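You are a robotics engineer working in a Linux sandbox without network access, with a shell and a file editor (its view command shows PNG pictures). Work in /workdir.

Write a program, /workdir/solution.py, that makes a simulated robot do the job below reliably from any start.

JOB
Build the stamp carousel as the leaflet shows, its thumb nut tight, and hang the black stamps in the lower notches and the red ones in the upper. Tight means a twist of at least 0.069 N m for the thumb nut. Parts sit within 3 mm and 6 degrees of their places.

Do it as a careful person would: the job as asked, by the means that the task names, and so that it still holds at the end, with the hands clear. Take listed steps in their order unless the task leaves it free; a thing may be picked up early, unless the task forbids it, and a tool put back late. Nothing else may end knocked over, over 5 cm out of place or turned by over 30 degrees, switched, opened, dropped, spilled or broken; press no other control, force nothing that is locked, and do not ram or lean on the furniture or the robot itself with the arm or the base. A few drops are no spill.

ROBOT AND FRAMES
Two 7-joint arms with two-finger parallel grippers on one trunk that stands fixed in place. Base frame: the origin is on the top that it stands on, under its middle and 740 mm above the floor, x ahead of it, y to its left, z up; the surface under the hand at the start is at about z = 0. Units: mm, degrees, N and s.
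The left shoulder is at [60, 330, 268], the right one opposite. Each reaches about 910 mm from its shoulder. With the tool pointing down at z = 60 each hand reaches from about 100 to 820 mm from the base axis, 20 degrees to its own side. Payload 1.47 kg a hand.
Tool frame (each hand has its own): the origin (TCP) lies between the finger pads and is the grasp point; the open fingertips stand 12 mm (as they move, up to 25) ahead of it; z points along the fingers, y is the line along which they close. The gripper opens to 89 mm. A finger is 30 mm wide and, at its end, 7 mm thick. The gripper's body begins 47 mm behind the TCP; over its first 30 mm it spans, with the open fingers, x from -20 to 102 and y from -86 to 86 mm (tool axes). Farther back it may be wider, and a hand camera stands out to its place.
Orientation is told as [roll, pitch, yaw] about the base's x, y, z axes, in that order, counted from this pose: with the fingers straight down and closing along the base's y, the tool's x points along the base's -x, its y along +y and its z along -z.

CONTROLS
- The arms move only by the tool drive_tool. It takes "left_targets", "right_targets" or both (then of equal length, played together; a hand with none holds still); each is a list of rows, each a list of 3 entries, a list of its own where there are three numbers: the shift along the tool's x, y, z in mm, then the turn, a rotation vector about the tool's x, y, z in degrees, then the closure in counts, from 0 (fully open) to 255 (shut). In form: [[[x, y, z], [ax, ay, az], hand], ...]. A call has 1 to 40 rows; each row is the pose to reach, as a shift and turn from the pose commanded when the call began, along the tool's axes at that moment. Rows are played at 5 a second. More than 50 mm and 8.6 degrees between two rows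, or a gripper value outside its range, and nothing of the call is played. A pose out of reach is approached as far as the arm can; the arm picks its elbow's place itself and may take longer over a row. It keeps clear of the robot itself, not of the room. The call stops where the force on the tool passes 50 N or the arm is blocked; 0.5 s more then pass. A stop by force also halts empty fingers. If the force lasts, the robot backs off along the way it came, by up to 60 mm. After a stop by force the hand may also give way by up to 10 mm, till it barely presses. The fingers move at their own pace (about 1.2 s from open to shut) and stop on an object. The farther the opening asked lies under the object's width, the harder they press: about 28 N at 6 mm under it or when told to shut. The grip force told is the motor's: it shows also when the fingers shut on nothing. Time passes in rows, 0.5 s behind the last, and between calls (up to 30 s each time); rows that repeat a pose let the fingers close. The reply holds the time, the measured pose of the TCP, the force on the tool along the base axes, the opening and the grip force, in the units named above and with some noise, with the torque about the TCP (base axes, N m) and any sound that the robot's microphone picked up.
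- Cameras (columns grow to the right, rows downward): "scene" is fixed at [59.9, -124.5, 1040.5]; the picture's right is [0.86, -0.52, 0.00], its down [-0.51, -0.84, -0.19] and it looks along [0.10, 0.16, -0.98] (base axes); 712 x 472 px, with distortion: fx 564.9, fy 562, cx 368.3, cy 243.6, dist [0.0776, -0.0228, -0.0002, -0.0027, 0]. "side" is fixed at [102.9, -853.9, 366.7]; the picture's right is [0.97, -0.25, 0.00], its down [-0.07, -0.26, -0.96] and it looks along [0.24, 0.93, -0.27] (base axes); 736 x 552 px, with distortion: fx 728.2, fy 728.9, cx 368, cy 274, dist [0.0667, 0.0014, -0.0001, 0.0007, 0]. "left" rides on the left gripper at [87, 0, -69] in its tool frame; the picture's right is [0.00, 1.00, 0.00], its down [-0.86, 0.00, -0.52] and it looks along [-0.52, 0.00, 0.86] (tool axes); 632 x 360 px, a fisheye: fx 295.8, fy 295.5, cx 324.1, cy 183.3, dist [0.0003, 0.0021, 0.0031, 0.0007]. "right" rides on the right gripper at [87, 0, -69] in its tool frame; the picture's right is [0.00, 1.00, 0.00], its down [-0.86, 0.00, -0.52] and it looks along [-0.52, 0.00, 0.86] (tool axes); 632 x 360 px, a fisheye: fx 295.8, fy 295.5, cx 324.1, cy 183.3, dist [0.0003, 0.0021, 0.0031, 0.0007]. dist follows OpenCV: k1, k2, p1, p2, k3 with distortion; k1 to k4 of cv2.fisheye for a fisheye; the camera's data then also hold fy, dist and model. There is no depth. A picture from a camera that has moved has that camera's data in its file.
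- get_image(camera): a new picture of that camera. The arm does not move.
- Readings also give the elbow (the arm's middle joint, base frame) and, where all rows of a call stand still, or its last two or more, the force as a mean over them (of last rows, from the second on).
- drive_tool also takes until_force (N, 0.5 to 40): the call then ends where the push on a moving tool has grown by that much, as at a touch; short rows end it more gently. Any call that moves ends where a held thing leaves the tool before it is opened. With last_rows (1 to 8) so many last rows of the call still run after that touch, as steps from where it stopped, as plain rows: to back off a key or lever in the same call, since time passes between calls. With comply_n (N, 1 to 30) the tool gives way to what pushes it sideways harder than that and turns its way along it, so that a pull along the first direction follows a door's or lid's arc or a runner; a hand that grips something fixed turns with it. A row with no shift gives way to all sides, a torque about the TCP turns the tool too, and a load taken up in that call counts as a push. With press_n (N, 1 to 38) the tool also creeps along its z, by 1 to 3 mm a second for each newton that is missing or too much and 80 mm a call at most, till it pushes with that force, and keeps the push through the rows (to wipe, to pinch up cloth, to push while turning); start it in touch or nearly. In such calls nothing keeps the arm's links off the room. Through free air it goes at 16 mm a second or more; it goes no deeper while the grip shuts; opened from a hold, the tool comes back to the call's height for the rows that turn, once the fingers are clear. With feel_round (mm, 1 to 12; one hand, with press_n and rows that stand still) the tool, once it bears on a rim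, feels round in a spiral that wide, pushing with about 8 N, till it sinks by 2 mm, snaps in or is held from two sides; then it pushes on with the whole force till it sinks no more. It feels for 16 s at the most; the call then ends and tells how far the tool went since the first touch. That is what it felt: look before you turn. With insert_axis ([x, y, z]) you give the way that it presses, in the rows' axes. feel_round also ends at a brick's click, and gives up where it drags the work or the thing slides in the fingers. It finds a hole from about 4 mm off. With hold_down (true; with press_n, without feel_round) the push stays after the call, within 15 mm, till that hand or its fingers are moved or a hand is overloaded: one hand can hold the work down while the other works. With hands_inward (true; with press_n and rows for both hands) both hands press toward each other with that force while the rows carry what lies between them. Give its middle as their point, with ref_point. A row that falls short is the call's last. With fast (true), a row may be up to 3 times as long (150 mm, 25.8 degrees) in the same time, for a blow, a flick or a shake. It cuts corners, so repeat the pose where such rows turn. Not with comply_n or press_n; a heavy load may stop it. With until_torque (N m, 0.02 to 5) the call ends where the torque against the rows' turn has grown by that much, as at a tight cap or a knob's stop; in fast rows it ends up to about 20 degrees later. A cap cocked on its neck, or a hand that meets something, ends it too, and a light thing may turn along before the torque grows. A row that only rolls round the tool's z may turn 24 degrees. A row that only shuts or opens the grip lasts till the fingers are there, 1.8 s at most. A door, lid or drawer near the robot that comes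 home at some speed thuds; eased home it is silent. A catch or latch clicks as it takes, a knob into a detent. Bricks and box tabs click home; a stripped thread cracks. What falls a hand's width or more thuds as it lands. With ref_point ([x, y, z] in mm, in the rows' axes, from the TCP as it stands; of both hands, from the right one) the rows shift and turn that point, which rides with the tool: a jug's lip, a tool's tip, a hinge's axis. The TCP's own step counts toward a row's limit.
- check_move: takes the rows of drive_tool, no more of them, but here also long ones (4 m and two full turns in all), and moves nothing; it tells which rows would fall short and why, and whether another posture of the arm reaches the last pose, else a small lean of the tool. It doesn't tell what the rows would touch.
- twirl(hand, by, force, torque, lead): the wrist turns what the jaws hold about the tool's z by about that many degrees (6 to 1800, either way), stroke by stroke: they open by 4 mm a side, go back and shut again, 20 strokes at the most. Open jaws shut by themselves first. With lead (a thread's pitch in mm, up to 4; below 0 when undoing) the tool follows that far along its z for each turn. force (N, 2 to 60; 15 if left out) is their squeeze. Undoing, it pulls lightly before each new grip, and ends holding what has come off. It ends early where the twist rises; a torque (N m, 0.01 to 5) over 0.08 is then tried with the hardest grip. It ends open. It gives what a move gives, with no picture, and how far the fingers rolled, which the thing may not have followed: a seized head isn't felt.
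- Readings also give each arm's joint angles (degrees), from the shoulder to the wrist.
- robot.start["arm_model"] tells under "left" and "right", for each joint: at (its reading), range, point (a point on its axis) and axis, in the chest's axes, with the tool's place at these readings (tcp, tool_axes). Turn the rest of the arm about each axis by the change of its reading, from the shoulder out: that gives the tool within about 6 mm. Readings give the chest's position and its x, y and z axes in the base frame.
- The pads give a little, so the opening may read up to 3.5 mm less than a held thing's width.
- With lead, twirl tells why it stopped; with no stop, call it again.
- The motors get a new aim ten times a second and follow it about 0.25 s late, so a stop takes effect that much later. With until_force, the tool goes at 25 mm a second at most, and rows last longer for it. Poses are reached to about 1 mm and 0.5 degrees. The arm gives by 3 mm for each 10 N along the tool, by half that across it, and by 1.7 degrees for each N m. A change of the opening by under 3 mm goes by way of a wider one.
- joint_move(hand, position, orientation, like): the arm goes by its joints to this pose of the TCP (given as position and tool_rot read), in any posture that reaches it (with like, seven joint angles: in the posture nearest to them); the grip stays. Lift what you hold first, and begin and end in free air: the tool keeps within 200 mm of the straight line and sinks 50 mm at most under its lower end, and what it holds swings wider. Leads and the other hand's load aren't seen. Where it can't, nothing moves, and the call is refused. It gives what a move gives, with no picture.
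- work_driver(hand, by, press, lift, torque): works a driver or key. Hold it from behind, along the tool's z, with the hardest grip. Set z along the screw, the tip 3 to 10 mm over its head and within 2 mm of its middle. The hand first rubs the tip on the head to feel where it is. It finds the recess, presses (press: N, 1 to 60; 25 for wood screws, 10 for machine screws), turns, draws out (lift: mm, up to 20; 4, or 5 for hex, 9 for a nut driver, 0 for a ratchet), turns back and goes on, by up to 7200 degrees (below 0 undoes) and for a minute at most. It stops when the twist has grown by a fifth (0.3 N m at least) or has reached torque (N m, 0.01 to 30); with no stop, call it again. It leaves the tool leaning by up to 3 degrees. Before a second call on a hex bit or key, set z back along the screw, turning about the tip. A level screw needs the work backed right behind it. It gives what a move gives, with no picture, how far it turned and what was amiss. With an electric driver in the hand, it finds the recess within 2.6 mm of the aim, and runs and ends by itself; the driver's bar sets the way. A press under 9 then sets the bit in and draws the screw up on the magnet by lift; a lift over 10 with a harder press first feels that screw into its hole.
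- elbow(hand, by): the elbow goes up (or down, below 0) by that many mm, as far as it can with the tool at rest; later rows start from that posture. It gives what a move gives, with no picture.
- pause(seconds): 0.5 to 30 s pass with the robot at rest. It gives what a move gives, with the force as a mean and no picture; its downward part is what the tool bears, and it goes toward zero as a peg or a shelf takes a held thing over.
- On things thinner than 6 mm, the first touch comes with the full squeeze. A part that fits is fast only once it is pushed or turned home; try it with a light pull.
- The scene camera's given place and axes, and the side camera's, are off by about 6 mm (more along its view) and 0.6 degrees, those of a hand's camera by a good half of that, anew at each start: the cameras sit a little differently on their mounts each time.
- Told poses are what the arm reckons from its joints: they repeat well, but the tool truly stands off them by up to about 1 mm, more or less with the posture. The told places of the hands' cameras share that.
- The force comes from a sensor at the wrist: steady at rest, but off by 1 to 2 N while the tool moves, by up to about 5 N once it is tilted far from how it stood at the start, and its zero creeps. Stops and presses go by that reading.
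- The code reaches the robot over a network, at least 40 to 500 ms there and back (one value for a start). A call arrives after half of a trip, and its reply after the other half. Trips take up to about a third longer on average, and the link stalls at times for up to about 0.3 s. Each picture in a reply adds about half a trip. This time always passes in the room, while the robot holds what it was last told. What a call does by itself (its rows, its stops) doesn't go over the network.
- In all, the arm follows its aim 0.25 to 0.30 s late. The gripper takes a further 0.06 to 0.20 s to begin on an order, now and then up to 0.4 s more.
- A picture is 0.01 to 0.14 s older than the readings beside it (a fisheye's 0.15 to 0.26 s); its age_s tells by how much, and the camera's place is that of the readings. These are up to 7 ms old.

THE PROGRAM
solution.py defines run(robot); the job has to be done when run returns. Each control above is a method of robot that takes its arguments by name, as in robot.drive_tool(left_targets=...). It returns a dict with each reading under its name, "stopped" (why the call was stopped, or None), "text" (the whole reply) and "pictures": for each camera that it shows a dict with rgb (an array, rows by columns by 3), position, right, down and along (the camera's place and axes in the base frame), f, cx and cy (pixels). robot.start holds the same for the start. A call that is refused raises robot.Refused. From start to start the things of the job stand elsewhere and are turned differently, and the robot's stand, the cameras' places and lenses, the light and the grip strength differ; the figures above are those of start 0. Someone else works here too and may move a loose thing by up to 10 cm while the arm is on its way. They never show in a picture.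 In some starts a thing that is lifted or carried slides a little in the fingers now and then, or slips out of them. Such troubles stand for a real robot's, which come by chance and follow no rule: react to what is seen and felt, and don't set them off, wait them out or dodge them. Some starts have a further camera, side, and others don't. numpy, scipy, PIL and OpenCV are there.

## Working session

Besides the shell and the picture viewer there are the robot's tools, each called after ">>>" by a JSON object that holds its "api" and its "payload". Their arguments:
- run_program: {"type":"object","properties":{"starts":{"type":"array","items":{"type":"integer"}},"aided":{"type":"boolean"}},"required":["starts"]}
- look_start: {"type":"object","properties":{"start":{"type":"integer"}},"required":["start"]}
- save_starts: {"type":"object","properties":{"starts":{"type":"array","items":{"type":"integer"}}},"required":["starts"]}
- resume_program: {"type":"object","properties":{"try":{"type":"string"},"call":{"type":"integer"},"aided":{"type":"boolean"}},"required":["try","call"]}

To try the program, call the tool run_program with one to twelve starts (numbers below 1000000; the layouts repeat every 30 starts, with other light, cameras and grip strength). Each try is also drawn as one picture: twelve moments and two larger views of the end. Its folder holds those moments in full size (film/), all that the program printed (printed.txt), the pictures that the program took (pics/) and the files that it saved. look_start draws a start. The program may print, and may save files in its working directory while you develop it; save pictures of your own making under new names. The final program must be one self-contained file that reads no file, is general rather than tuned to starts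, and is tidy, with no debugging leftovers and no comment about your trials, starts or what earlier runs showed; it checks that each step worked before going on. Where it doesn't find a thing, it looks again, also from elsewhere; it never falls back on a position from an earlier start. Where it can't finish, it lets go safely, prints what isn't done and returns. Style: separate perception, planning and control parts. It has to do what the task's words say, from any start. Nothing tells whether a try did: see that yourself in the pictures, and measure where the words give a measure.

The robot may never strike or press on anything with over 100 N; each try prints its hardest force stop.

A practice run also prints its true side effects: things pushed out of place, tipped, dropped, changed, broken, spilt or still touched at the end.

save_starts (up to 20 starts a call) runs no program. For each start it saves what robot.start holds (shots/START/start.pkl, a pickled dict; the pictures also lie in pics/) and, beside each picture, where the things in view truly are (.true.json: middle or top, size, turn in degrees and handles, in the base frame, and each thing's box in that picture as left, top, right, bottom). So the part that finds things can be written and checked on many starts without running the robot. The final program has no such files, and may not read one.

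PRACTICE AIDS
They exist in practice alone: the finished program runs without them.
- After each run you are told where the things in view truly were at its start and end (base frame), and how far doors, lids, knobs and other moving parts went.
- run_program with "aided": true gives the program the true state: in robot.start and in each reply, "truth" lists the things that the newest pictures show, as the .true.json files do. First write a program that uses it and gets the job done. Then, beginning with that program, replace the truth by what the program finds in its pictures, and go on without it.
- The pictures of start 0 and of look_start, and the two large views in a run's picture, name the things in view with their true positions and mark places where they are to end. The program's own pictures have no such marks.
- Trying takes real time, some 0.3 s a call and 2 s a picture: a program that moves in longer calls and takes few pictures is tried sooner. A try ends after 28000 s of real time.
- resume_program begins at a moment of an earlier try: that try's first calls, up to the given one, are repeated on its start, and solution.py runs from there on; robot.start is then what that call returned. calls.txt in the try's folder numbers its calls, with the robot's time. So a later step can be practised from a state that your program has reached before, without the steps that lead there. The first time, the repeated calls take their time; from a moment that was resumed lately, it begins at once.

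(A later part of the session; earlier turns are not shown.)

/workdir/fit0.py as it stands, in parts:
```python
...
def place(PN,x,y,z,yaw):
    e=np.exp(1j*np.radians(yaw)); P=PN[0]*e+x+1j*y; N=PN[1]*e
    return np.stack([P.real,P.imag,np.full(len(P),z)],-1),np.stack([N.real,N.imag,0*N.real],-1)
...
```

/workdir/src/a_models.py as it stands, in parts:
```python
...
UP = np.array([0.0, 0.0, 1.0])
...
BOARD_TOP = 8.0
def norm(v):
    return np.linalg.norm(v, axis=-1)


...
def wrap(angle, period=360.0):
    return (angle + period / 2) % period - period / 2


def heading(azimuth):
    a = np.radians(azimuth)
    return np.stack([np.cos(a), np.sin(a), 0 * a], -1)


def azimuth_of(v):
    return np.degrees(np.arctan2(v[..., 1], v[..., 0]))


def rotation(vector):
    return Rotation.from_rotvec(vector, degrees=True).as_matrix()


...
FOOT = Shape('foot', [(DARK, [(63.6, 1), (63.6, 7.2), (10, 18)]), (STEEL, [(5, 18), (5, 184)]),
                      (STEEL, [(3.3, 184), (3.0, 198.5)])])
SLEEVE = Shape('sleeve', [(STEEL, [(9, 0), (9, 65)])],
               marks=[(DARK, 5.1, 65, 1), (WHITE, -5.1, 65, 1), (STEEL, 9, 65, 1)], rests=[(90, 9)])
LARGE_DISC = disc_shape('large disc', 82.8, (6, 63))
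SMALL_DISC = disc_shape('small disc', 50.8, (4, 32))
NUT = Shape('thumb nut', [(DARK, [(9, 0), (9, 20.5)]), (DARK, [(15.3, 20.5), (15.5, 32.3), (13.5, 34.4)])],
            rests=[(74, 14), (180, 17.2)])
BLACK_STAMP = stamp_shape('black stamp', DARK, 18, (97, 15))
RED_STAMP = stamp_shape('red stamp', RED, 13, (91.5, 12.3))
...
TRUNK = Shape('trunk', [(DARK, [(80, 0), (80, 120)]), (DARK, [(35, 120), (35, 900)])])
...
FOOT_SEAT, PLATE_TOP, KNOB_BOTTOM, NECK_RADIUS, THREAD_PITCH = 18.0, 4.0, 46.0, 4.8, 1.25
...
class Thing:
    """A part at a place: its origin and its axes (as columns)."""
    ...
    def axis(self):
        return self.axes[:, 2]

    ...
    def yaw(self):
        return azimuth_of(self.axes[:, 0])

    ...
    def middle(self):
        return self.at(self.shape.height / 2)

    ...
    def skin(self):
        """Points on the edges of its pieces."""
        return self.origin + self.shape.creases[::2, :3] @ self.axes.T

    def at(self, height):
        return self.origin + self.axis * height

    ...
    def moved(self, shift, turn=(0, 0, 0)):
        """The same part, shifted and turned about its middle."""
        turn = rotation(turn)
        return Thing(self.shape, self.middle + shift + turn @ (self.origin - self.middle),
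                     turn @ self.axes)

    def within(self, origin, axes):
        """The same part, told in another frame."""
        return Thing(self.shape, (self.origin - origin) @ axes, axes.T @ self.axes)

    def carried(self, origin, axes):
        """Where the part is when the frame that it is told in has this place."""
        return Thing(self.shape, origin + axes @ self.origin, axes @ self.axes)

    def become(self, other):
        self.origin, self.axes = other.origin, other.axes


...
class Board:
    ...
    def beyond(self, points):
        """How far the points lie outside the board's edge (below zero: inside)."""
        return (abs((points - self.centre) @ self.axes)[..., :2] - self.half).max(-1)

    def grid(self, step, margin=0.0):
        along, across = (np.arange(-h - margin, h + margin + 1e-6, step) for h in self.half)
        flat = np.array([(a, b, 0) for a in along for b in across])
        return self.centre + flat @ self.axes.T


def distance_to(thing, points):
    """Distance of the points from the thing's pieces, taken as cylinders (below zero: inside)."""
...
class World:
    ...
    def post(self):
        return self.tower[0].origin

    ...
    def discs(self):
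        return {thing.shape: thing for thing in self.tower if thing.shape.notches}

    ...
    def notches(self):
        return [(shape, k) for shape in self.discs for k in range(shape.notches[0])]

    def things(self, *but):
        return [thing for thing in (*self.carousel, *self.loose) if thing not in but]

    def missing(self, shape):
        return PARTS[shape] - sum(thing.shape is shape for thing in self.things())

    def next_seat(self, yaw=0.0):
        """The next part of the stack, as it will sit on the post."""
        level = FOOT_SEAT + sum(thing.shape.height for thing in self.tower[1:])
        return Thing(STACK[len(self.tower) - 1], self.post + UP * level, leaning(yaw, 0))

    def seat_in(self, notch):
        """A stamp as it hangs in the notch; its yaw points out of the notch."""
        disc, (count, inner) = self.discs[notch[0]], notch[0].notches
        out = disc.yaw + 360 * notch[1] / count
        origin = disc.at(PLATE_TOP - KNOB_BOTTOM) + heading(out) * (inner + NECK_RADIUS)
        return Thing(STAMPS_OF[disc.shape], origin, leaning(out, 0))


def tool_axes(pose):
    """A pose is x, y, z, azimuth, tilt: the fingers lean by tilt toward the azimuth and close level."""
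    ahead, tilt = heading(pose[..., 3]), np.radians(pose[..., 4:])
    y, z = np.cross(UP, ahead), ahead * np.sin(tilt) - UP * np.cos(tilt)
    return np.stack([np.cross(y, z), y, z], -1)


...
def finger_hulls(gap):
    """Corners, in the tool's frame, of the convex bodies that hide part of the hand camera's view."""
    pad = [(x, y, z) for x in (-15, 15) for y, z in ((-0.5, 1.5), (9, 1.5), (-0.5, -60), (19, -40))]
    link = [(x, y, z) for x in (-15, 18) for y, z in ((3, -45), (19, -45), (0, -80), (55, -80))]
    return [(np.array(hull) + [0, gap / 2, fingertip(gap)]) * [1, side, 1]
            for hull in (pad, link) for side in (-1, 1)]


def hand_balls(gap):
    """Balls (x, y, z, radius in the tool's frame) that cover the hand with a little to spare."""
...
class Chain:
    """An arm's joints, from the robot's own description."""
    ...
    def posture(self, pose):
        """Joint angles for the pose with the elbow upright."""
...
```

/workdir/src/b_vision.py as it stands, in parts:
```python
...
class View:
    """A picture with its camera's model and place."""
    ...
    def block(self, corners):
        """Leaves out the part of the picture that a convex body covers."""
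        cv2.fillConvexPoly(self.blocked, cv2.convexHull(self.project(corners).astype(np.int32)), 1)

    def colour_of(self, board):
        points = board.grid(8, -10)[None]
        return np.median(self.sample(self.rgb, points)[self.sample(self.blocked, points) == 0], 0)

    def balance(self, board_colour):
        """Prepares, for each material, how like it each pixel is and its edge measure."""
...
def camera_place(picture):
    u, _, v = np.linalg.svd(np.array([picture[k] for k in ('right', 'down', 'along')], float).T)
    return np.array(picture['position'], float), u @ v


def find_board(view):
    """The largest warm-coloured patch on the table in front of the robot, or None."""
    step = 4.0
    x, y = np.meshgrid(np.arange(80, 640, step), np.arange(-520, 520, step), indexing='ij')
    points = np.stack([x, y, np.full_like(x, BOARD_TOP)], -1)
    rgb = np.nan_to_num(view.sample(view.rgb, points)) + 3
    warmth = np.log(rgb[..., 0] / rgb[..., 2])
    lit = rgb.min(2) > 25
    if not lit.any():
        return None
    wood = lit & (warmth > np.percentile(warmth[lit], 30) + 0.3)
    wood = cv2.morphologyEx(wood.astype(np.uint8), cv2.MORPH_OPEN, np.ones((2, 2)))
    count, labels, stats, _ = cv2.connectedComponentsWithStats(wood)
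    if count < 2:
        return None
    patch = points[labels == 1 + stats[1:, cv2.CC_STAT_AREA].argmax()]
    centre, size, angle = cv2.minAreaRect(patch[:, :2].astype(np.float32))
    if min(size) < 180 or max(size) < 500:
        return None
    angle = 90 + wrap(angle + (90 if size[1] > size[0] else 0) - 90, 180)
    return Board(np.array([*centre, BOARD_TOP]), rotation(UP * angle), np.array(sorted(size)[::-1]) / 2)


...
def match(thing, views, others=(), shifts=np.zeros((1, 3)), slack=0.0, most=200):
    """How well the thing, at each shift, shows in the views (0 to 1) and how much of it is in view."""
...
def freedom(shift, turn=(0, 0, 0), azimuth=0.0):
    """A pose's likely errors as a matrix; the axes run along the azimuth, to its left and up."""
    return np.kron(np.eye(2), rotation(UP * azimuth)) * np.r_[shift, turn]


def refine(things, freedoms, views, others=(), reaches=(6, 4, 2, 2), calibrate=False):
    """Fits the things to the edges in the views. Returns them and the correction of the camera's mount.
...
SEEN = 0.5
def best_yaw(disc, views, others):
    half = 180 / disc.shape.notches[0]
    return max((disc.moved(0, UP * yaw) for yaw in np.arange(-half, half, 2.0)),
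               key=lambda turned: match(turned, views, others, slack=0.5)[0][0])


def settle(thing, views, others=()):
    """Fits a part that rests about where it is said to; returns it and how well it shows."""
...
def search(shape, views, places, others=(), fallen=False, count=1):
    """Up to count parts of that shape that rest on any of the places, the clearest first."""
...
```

```bash
cd /workdir && cat > src/c_planning.py <<'E'


# ======================================================================================
# Planning: grips, free places and clear paths
# ======================================================================================

SAFE_HEIGHT = 330.0
POST_TOP = BOARD_TOP + FOOT.height
UPRIGHT = 3.0
LEAST_TILT, MOST_TILT = -60.0, 48.0
SIGNS = {'left': 1, 'right': -1}

# Each arm's way out of the other's reach, from beside the board to its parking place.
WAY_OUT = {'left': np.array([(400, 330, 350, 120, 0), (370, 867, 350, 120, 0), (-200, 780, 380, 240, 0)], float),
           'right': np.array([(400, -330, 350, -120, 0), (370, -867, 350, -120, 0)], float)}


@dataclass
class Grip:
    """How a part is held for mounting. The tilt keeps the palm clear of the post and the discs."""
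    side: str
    azimuth: float   # where the hand likes to point
    tilt: float
    height: float    # of the gripped point on the part's axis
    width: float
    pad: tuple       # that point's x and z in the tool's frame
    sag: float       # how far the part may slide down unseen

    @property
    def opening(self):
        return max(45, self.width + 21)


GRIPS = {SLEEVE: Grip('left', 250, 40, 47, 18, (-2, 12), 30),
         LARGE_DISC: Grip('left', 240, 35, 12, 24, (9.6, 20.8), 8),
         SMALL_DISC: Grip('left', 255, 5, 13, 24, (0, 18), 8),
         NUT: Grip('right', -215, 0, 28, 31, (0, 18), 8),
         BLACK_STAMP: Grip('right', -180, 15, 56, 24, (3, 18), 8),
         RED_STAMP: Grip('right', -180, 15, 56, 24, (3, 18), 8)}


@dataclass
class Grasp:
    """A way to take a part: the tool's azimuth and tilt, and where the pads meet it."""
    azimuth: float
    tilt: float
    pad: tuple

    def pose(self, thing):
        point = thing.at(GRIPS[thing.shape].height)
        return pose_for(np.array([self.pad[0], 0, self.pad[1]]), point, self.azimuth, self.tilt)

    def approach(self, thing):
        """Poses for a look from above, a look from close by and the grasp."""
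        above = thing.middle * [1, 1, 0] + UP * (thing.skin[:, 2].max() + 110)
        grasp = self.pose(thing)
        return [np.r_[above, self.azimuth, np.clip(self.tilt, -10, 10)], raised(grasp, 40), grasp]


def pose_for(tool_point, point, azimuth, tilt):
    """The pose that brings a point of the tool to a point in the room."""
    turned = np.array([0, 0, 0, azimuth, tilt], float)
    return np.r_[point - tool_axes(turned) @ tool_point, azimuth, tilt]


def shifted(pose, shift):
    return pose + np.r_[shift, 0, 0]


def raised(pose, by):
    return shifted(pose, UP * by)


def at_height(pose, height):
    return raised(pose, height - pose[2])


def backed_off(pose, by):
    return shifted(pose, -by * tool_axes(pose)[:, 2])


def righting_tilt(held):
    """The tool's tilt at which the held part stands upright."""
    return np.degrees(np.arctan2(-held.axis[0], -held.axis[2]))


def upright_pose(held, origin, azimuth):
    return pose_for(held.origin, origin, azimuth, righting_tilt(held))


def spread(poses, step, turn):
    """Poses along the path after its first, at most step mm and turn degrees apart."""
    path = []
    for a, b in zip(poses, poses[1:]):
        count = int(max(norm((b - a)[:3]) / step, norm((b - a)[3:]) / turn)) + 1
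        path.extend(np.linspace(a, b, count + 1)[1:])
    return np.array(path)


def azimuths(side, near, through=None, period=15):
    """The azimuths that the wrist allows, a period apart, the nearest first."""
    through = near if through is None else through
    every = through + period * np.arange(-720 // period, 720 // period)
    return sorted(every[abs(SIGNS[side] * every - 135) <= 170], key=lambda azimuth: abs(azimuth - near))


def clearance(world, poses, gap, held=None, but=None):
    """The least room along the path for the hand and what it holds; below zero they touch.

    The room round the board isn't mapped, so it counts as a slope that rises from the board's edge.
    The table counts as free round the part given as but, which itself is no obstacle.
    """
    path = np.vstack([poses[0], *spread(poses, 8, 4)])
    balls = hand_balls(gap)
    if held is not None:
        balls = np.vstack([balls, np.c_[held.skin, np.full(len(held.skin), 6.0)]])
    points = path[:, None, :3] + balls[:, :3] @ tool_axes(path).transpose(0, 2, 1)
    points, radii = points.reshape(-1, 3), np.tile(balls[:, 3], len(path))
    height, outside = points[:, 2], world.board.beyond(points)
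    floor = np.where(outside < 5, BOARD_TOP, 0)
    if but is not None:
        outside = np.minimum(outside, norm((points - but.middle)[:, :2]) - 70)
    slope = np.maximum((height - 1.5 * (outside - 25)) / 1.8, height - 255)
    room = (np.minimum(height - floor, slope) - radii).min()
    for thing in [*world.things(but), *world.pegs, Thing(TRUNK, np.zeros(3), np.eye(3))]:
        near = norm(points - thing.middle) - radii < thing.shape.radius + thing.shape.height / 2 + 10
        if near.any():
            room = min(room, (distance_to(thing, points[near]) - radii[near]).min())
    return room


def detours(start, goal, post):
    """Level ways between two poses: straight, and round the post either way."""
    yield []
    (first, last), (begin, end) = zip(*[(norm((p[:3] - post)[:2]), azimuth_of(p[:3] - post)) for p in (start, goal)])
    short = wrap(end - begin)
    for sweep, facing in itertools.product((short, short - np.copysign(360, short)), (False, True)):
        way = []
        for share in np.linspace(0, 1, int(abs(sweep) / 25) + 2):
            pose = start + share * (goal - start)
            pose[:2] = (post + heading(begin + share * sweep) * max(135, first + share * (last - first)))[:2]
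            if facing:
                pose[3] = goal[3] - (1 - share) * sweep
            way.append(pose)
        yield way


def routes(world, start, goal, gap, held=None):
    """Clear paths to the goal: up, across and down. Low ones come first, so that nothing can fall far."""
    lowest, options = max(start[2], goal[2]), []
    for height in np.arange(lowest, max(lowest, SAFE_HEIGHT) + 30, 30):
        a, b = at_height(start, height), at_height(goal, height)
        for way in detours(a, b, world.post) if world.tower and held is not None else [[]]:
            length = norm(np.diff([a, *way, b], axis=0)).sum()
            options.append((height + length / 8, [a, a, *way, b, b, goal]))
    for _, route in sorted(options, key=lambda option: option[0]):
        if clearance(world, route, gap, held) > 0:
            yield route


def mounting_grasps(thing):
    grip = GRIPS[thing.shape]
    if thing.lean < UPRIGHT:
        yield from (Grasp(azimuth, grip.tilt, grip.pad) for azimuth in azimuths(grip.side, grip.azimuth))


def pad_point(tilt, depth):
    """The point of the pads that has their lowest corner this far below it."""
    x, t = 9.6 * np.clip(tilt / 35, -1, 1), np.radians(abs(tilt))
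    return x, 25 - (depth - (15 - abs(x)) * np.sin(t)) / np.cos(t)


def moving_grasps(thing, side):
    """Ways to take a part however it lies; first those from which it can be stood up."""
    grip, level = GRIPS[thing.shape], UPRIGHT < thing.lean < 180 - UPRIGHT
    near = SIGNS[side] * 190
    ways = azimuths(side, near, azimuth_of(thing.axis), 180) if level else azimuths(side, near, period=30)
    leans = [np.degrees(np.arctan2(thing.axis @ heading(azimuth), thing.axis[2])) for azimuth in ways]
    options = [(azimuth, righting - lean) for righting in (grip.tilt, 42, -57)
               for azimuth, lean in zip(ways, leans) if -58 < righting - lean < 43]
    options += [(azimuth, tilt) for tilt in ((40, -55) if thing.lean > 150 else (0, 25, -25)) for azimuth in ways]
    point = thing.at(grip.height)
    depth = 6.5 if thing.shape.notches else np.clip(point[2] - thing.skin[:, 2].min() - 1.5, 7, 11)
    for azimuth, tilt in options:
        yield Grasp(azimuth, tilt, pad_point(tilt, depth))


def clear_grasps(world, thing, grasps):
    opening = GRIPS[thing.shape].opening
    for grasp in grasps:
        path = grasp.approach(thing)
        if clearance(world, [at_height(path[0], SAFE_HEIGHT), *path], opening, but=thing) > -0.5:
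            yield grasp


def free_spots(world, shape, near):
    """Roomy places on the board, away from the carousel and not far from a point; the best first."""
    spots = world.board.grid(10, -35)
    room = np.min([norm((spots[:, None] - thing.skin[::4])[..., :2]).min(1)
                   for thing in [*world.things(), *world.pegs]], axis=0) - shape.radius
    usable = (room > 12) & (norm(spots - world.post) > 160)
    worth = np.minimum(room, 90) - 0.1 * norm(spots - near) - 0.3 * np.maximum(world.board.beyond(spots) + 90, 0)
    chosen = []
    for spot in spots[usable][np.argsort(-worth[usable])]:
        if len(chosen) < 8 and all(norm(spot - other) > 50 for other in chosen):
            chosen.append(spot)
    return chosen


def resting_poses(world, held, side, start):
    """Poses that set the held part on a free spot: upright if the hand can, else lying handily."""
    tilt, near = righting_tilt(held), start[3]
    if not LEAST_TILT <= tilt <= MOST_TILT:
        lying = np.copysign(held.shape.rests[0][0] if held.shape.rests else 90, tilt)
        tilt, near = np.clip(tilt - lying, LEAST_TILT, 42), SIGNS[side] * (30 if lying > 0 else 210)
    for spot, azimuth in itertools.product(free_spots(world, held.shape, start[:3]), azimuths(side, near, period=30)):
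        pose = pose_for(held.middle, spot, azimuth, tilt)
        balls = hand_balls(0)[:3]
        lowest = min(held.carried(pose[:3], tool_axes(pose)).skin[:, 2].min(),
                     (pose[2] + balls[:, :3] @ tool_axes(pose)[2] - balls[:, 3]).min())
        pose = raised(pose, BOARD_TOP - lowest)
        if clearance(world, [raised(pose, 40), raised(pose, 1)], GRIPS[held.shape].opening) > 0:
            yield pose


def poses_on_post(world, held, yaw):
    """Poses that seat the held part on the post; a disc gets a notch toward the yaw."""
    grip, seat = GRIPS[held.shape], world.next_seat().origin
    ways = azimuths(grip.side, -110 if held.shape is NUT else grip.azimuth)
    if held.shape.notches:
        ways = azimuths(grip.side, grip.azimuth, yaw - yaw_in_hand(held), 360 // held.shape.notches[0])
    for azimuth in ways:
        pose = upright_pose(held, seat, azimuth)
        if clearance(world, [over_post(pose, seat, held.shape), pose], grip.opening) > -2:
            yield pose


def yaw_in_hand(held):
    """The held part's yaw when it is upright and the tool's azimuth is zero."""
    return held.carried(np.zeros(3), tool_axes(upright_pose(held, np.zeros(3), 0))).yaw


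def over_post(pose, seat, shape):
    return raised(pose, POST_TOP + 15 + GRIPS[shape].sag - seat[2])


# A stamp comes to its notch from this far out, with the disc at the middle of its neck.
ENTRY_OUT, ENTRY_UP = 45.0, 12.0


def entry_of(seat):
    return seat.origin + heading(seat.yaw) * ENTRY_OUT + UP * ENTRY_UP


def in_the_way(world, notch):
    """The loose parts that a stamp would meet on its way into the notch."""
    seat = world.seat_in(notch)
    swept = np.vstack([seat.skin + shift for shift in np.linspace(0, entry_of(seat) - seat.origin, 6)])
    return [thing for thing in world.loose if distance_to(thing, swept).min() < 12]


def poses_above(point, side, height=290.0):
    """Poses from which the hand camera sees the table round a point from three sides."""
    return [np.r_[point[:2], height, SIGNS[side] * azimuth, -10] for azimuth in (110, 190, 270)]


def close_poses(board, side):
    """Low and slanting looks at a hand's half of the board, which show how its camera sits."""
    sign = SIGNS[side]
    return [np.r_[board.place(sign * along)[:2], height, sign * azimuth, tilt]
            for along, height, azimuth, tilt in ((105, 150, 265, 35), (235, 135, 235, 0), (190, 135, 160, 20))]


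def poses_round_carousel(post, side):
    """Slanting looks at the carousel from three sides, which reach under its discs."""
    return [np.r_[(post - heading(azimuth) * 130)[:2], 190, azimuth, 25]
            for azimuth in SIGNS[side] * np.array([270.0, 180.0, 90.0])]


def resting_places(world, centre, radius):
    """Where a part's underside can be near a point: on the board, the table, a disc or the post."""
    steps = np.arange(-radius, radius + 1, 4.0)
    flat = np.array([(x, y, 0) for x in steps for y in steps]) + centre * [1, 1, 0]
    flat = flat[norm((flat - centre)[:, :2]) <= radius]
    places = [flat + UP * np.where(world.board.beyond(flat) < 0, BOARD_TOP, 0)[:, None]]
    for disc in (thing for thing in world.things() if thing.shape.notches):
        places.append(flat[norm((flat - disc.origin)[:, :2]) < disc.shape.radius] + UP * disc.at(PLATE_TOP)[2])
    return np.vstack(places)
E
cat > src/d_control.py <<'E'


# ======================================================================================
# Control: one arm with its gripper, force sensor and camera
# ======================================================================================

class Setback(Exception):
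    """A step did not go as planned."""


class Arm:
    """Every move is reckoned from the measured pose, and is checked against it afterwards."""

    def __init__(self, robot, side):
        self.robot, self.side, self.reply = robot, side, robot.start
        self.chain = Chain(robot.start['arm_model'][side], robot.start['chest position'], SIGNS[side])
        self.camera = HandCamera(robot.start['pictures'][side], self.position, self.axes)
        self.opening, self.held = 89.0, None

    def reading(self, name):
        return np.array(self.reply[f'{self.side}_{name}'], float)

    @property
    def position(self):
        return self.reading('position')

    @property
    def axes(self):
        return Rotation.from_euler('xyz', self.reading('tool_rot'), degrees=True).as_matrix() * [-1, 1, -1]

    @property
    def pose(self):
        _, y, z = self.axes.T
        rough = self.chain.azimuth(self.reading('joint angles'))
        azimuth = rough + wrap(azimuth_of(y) - 90 - rough)
        return np.r_[self.position, azimuth, np.degrees(np.arctan2(z @ heading(azimuth), -z[2]))]

    @property
    def gap(self):
        return float(self.reading('finger_gap'))

    @property
    def load(self):
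        """The held part in the base frame."""
        return self.held.carried(self.position, self.axes)

    def _targets(self, path=None, still=0):
        closure = int(np.clip(round((88.8 - self.opening) / 0.349), 0, 255))
        rows = [[[0, 0, 0], [0, 0, 0], closure]] * still
        for pose in () if path is None else path:
            turn = Rotation.from_matrix(self.axes.T @ tool_axes(pose)).as_rotvec(degrees=True)
            rows.append([((pose[:3] - self.position) @ self.axes).tolist(), turn.tolist(), closure])
        return {f'{self.side}_targets': rows}

    def _call(self, control, **arguments):
        """Runs a control and tells whether it was stopped."""
        try:
            self.reply = control(**arguments)
        except self.robot.Refused as refusal:
            raise Setback(f'a move was refused: {refusal}') from None
        if self.held is not None and ('left the tool' in (self.reply['stopped'] or '') or not self._grips(self.held)):
            name, self.held = self.held.shape.name, None
            raise Setback(f'the {name} slipped out of the fingers')
        return bool(self.reply['stopped'])

    def _grips(self, thing):
        return abs(self.gap - GRIPS[thing.shape].width) < 4

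    def _expect(self, pose):
        error = self.pose - pose
        if norm(error[:3]) > 6 or norm(wrap(error[3:])) > 4:
            raise Setback(f'the {self.side} hand did not get where it was sent')

    def reaches(self, poses):
        path = spread([self.pose, *poses], 150, 45)
        try:
            return 'every row is in reach' in self.robot.check_move(**self._targets(path[:40]))['text']
        except self.robot.Refused:
            return False

    def move(self, *poses, step=40):
        """Goes through the poses in free air."""
        path = spread([self.pose, *poses], step, 8)
        for part in np.array_split(path, -(-len(path) // 40)):
            self._call(self.robot.drive_tool, **self._targets(part))
            self._expect(part[-1])

    def hop(self, pose):
        """Goes to a high pose by the joints, which brings the elbow back upright."""
        angles = Rotation.from_matrix(tool_axes(pose) * [-1, 1, -1]).as_euler('xyz', degrees=True)
        try:
            self._call(self.robot.joint_move, hand=self.side, position=pose[:3].tolist(),
                       orientation=angles.tolist(), like=self.chain.posture(pose).tolist())
        except Setback:
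            if not self.reaches([pose]):
                return False
            self.move(pose)
        return True

    def touch(self, pose, force):
        """Goes slowly toward the pose and tells whether something stopped it.

        The sensor errs while the tool moves, so a stop counts only if it comes again at the same place.
        """
        for attempt in range(8):
            before = self.position
            if not self._call(self.robot.drive_tool, **self._targets(spread([self.pose, pose], 10, 4)),
                              until_force=force):
                self._expect(pose)
                return False
            if attempt and norm(self.position - before) < 1.5:
                break
        return True

    def feel_for_hole(self, radius):
        self._call(self.robot.drive_tool, **self._targets(still=3), press_n=4, feel_round=radius,
                   insert_axis=(-UP @ self.axes).tolist())

    def rest(self):
        self._call(self.robot.pause, seconds=0.5)

    def look(self, board):
        self.rest()
        picture = self.robot.get_image(camera=self.side)['pictures'][self.side]
        return self.camera.view(picture, self.position, self.axes, self.gap, board)

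    def set_opening(self, opening):
        self.held = None
        if abs(opening - self.opening) > 1:
            self.opening = opening
            self._call(self.robot.drive_tool, **self._targets(still=3))

    def grasp(self, thing):
        """Shuts the fingers on the part, which they draw to their middle."""
        grip = GRIPS[thing.shape]
        self.set_opening(grip.width - 7)
        if not self._grips(thing):
            raise Setback(f'the fingers did not find the {thing.shape.name}')
        held = thing.within(self.position, self.axes)
        self.held = held.moved([0, -held.at(grip.height)[1], 0])

    def twirl(self, degrees, torque):
        """Screws on what is between the fingers and tells whether the twist rose to the torque."""
        self.held = None
        stopped = self._call(self.robot.twirl, hand=self.side, by=degrees, force=15, torque=torque, lead=THREAD_PITCH)
        self.opening = self.gap
        return stopped

    def twist(self, torque):
        """Turns the held nut on in small steps and tells whether it bore the torque at rest."""
        self.rest()
        slack = self.reading('torque')[2]
        for _ in range(12):
            self._call(self.robot.drive_tool, **self._targets([self.pose - [0, 0, 0, 3, 0]] * 3))
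            if self.reading('torque')[2] - slack > torque:
                self.rest()
                if self.reading('torque')[2] - slack > torque:
                    return True
        return False
E
python3 - <<'E'
s=open('/workdir/src/a_models.py').read()
s=s.replace("""    def grid(self, step, margin=0.0):""","""    def place(self, along, across=0.0):
        return self.centre + self.axes @ [along, across, 0]

    def grid(self, step, margin=0.0):""")
open('/workdir/src/a_models.py','w').write(s)
s=open('/workdir/src/b_vision.py').read()
s=s.replace("""def find_board(view):""",'''class HandCamera:
    """A camera on a gripper. How it sits there is told only roughly, and is measured on the parts."""

    def __init__(self, picture, position, axes):
        eye, turn = camera_place(picture)
        self.eye, self.axes, self.board_colour = (eye - position) @ axes, axes.T @ turn, None

    def view(self, picture, position, axes, gap, board):
        view = View(picture, position + axes @ self.eye, axes @ self.axes)
        for hull in finger_hulls(gap):
            view.block(position + hull @ axes.T)
        if board is not None:
            if self.board_colour is None:
                self.board_colour = view.colour_of(board)
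            view.balance(self.board_colour)
        return view

    def calibrate(self, things, views, reaches):
        """Corrects the camera's mount, the views and the places of the upright things together."""
        freedoms = [freedom([6, 6, 0], [0, 0, 4 if thing.shape.notches else 0]) for thing in things]
        fitted, twist = refine(things, freedoms, views, reaches=reaches, calibrate=True)
        self.eye, self.axes = self.eye + self.axes @ twist[:3], self.axes @ rotation(twist[3:])
        for thing, fit in zip(things, fitted):
            thing.become(fit)


def find_board(view):''')
s+='''

def in_view(thing, views, others):
    """Whether enough of the thing's outline would show to judge if it is there."""
    return match(thing, views, others)[1][0] > 40


def fit_along(thing, views, others, drops, free):
    """Fits an upright part whose height is in doubt; returns it and how well it shows."""
    shifts = -UP * np.array(drops, float)[:, None]
    thing = thing.moved(shifts[match(thing, views, others, shifts, slack=0.3)[0].argmax()])
    if thing.shape.notches:
        thing = best_yaw(thing, views, others)
    (thing,), _ = refine([thing], [freedom([free, free, 4], [0, 0, 5 if thing.shape.notches else 0])],
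                         views, others, reaches=(6, 4, 2))
    return thing, match(thing, views, others)[0][0]


def fit_carousel(world, views, held=()):
    """Moves the carousel and turns its discs to where the views show them; False if they don't."""
    shifts = []
    for mark in world.discs.values() or world.tower[:1]:
        fitted, score = settle(mark, views, [*world.things(mark), *held])
        if score > 0.8 * SEEN:
            shifts.append(fitted.origin - mark.origin)
            mark.axes = fitted.axes
    for thing in world.tower if shifts else ():
        thing.origin = thing.origin + np.mean(shifts, 0)
    return bool(shifts)


def stamp_in(world, notch, views):
    """The stamp that hangs anywhere along the notch, or None."""
    seat = world.seat_in(notch)
    places = seat.origin + heading(seat.yaw) * np.arange(0, 20, 2.0)[:, None]
    others = [thing for thing in world.things(world.hung.get(notch)) if thing.shape is seat.shape or thing in world.tower]
    guess = seat.moved(places[match(seat, views, others, places - seat.origin, slack=0.5)[0].argmax()] - seat.origin)
    stamp, score = settle(guess, views, others)
    return stamp if score > 0.8 * SEEN else None


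def check_notches(world, views):
    for notch in world.notches:
        if in_view(world.seat_in(notch), views, world.things(world.hung.get(notch))):
            stamp = stamp_in(world, notch, views)
            world.hung.pop(notch, None)
            if stamp is not None:
                world.hung[notch] = stamp


def check_loose(world, views, centre, radius):
    """Forgets the loose parts near a point that aren't where they were, and refits the others."""
    for thing in list(world.loose):
        others = world.things(thing)
        if norm((thing.middle - centre)[:2]) < radius and in_view(thing, views, others):
            fitted, score = settle(thing, views, others)
            if score > SEEN:
                thing.become(fitted)
            else:
                world.loose.remove(thing)


def find_missing(world, views, places, shapes, fallen):
    for shape in shapes:
        if world.missing(shape) > 0:
            found = search(shape, views, places, world.things(), fallen, world.missing(shape))
            (world.tower if shape is FOOT else world.loose).extend(found)
'''
open('/workdir/src/b_vision.py','w').write(s)
E
grep -h -A3 "^check\|in reach" /workdir/runs/021*/printed.txt | head -8 | cut -c1-300; grep -c refused /workdir/runs/022*/log.txt
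```

```text
/workdir/runs/022_start1/log.txt:0
/workdir/runs/022_start10/log.txt:0
/workdir/runs/022_start11/log.txt:0
/workdir/runs/022_start12/log.txt:0
/workdir/runs/022_start13/log.txt:0
/workdir/runs/022_start22/log.txt:0
/workdir/runs/022_start29/log.txt:0
/workdir/runs/022_start5/log.txt:0
/workdir/runs/022_start6/log.txt:0
/workdir/runs/022_start7/log.txt:0
/workdir/runs/022_start8/log.txt:0
/workdir/runs/022_start9/log.txt:0
```

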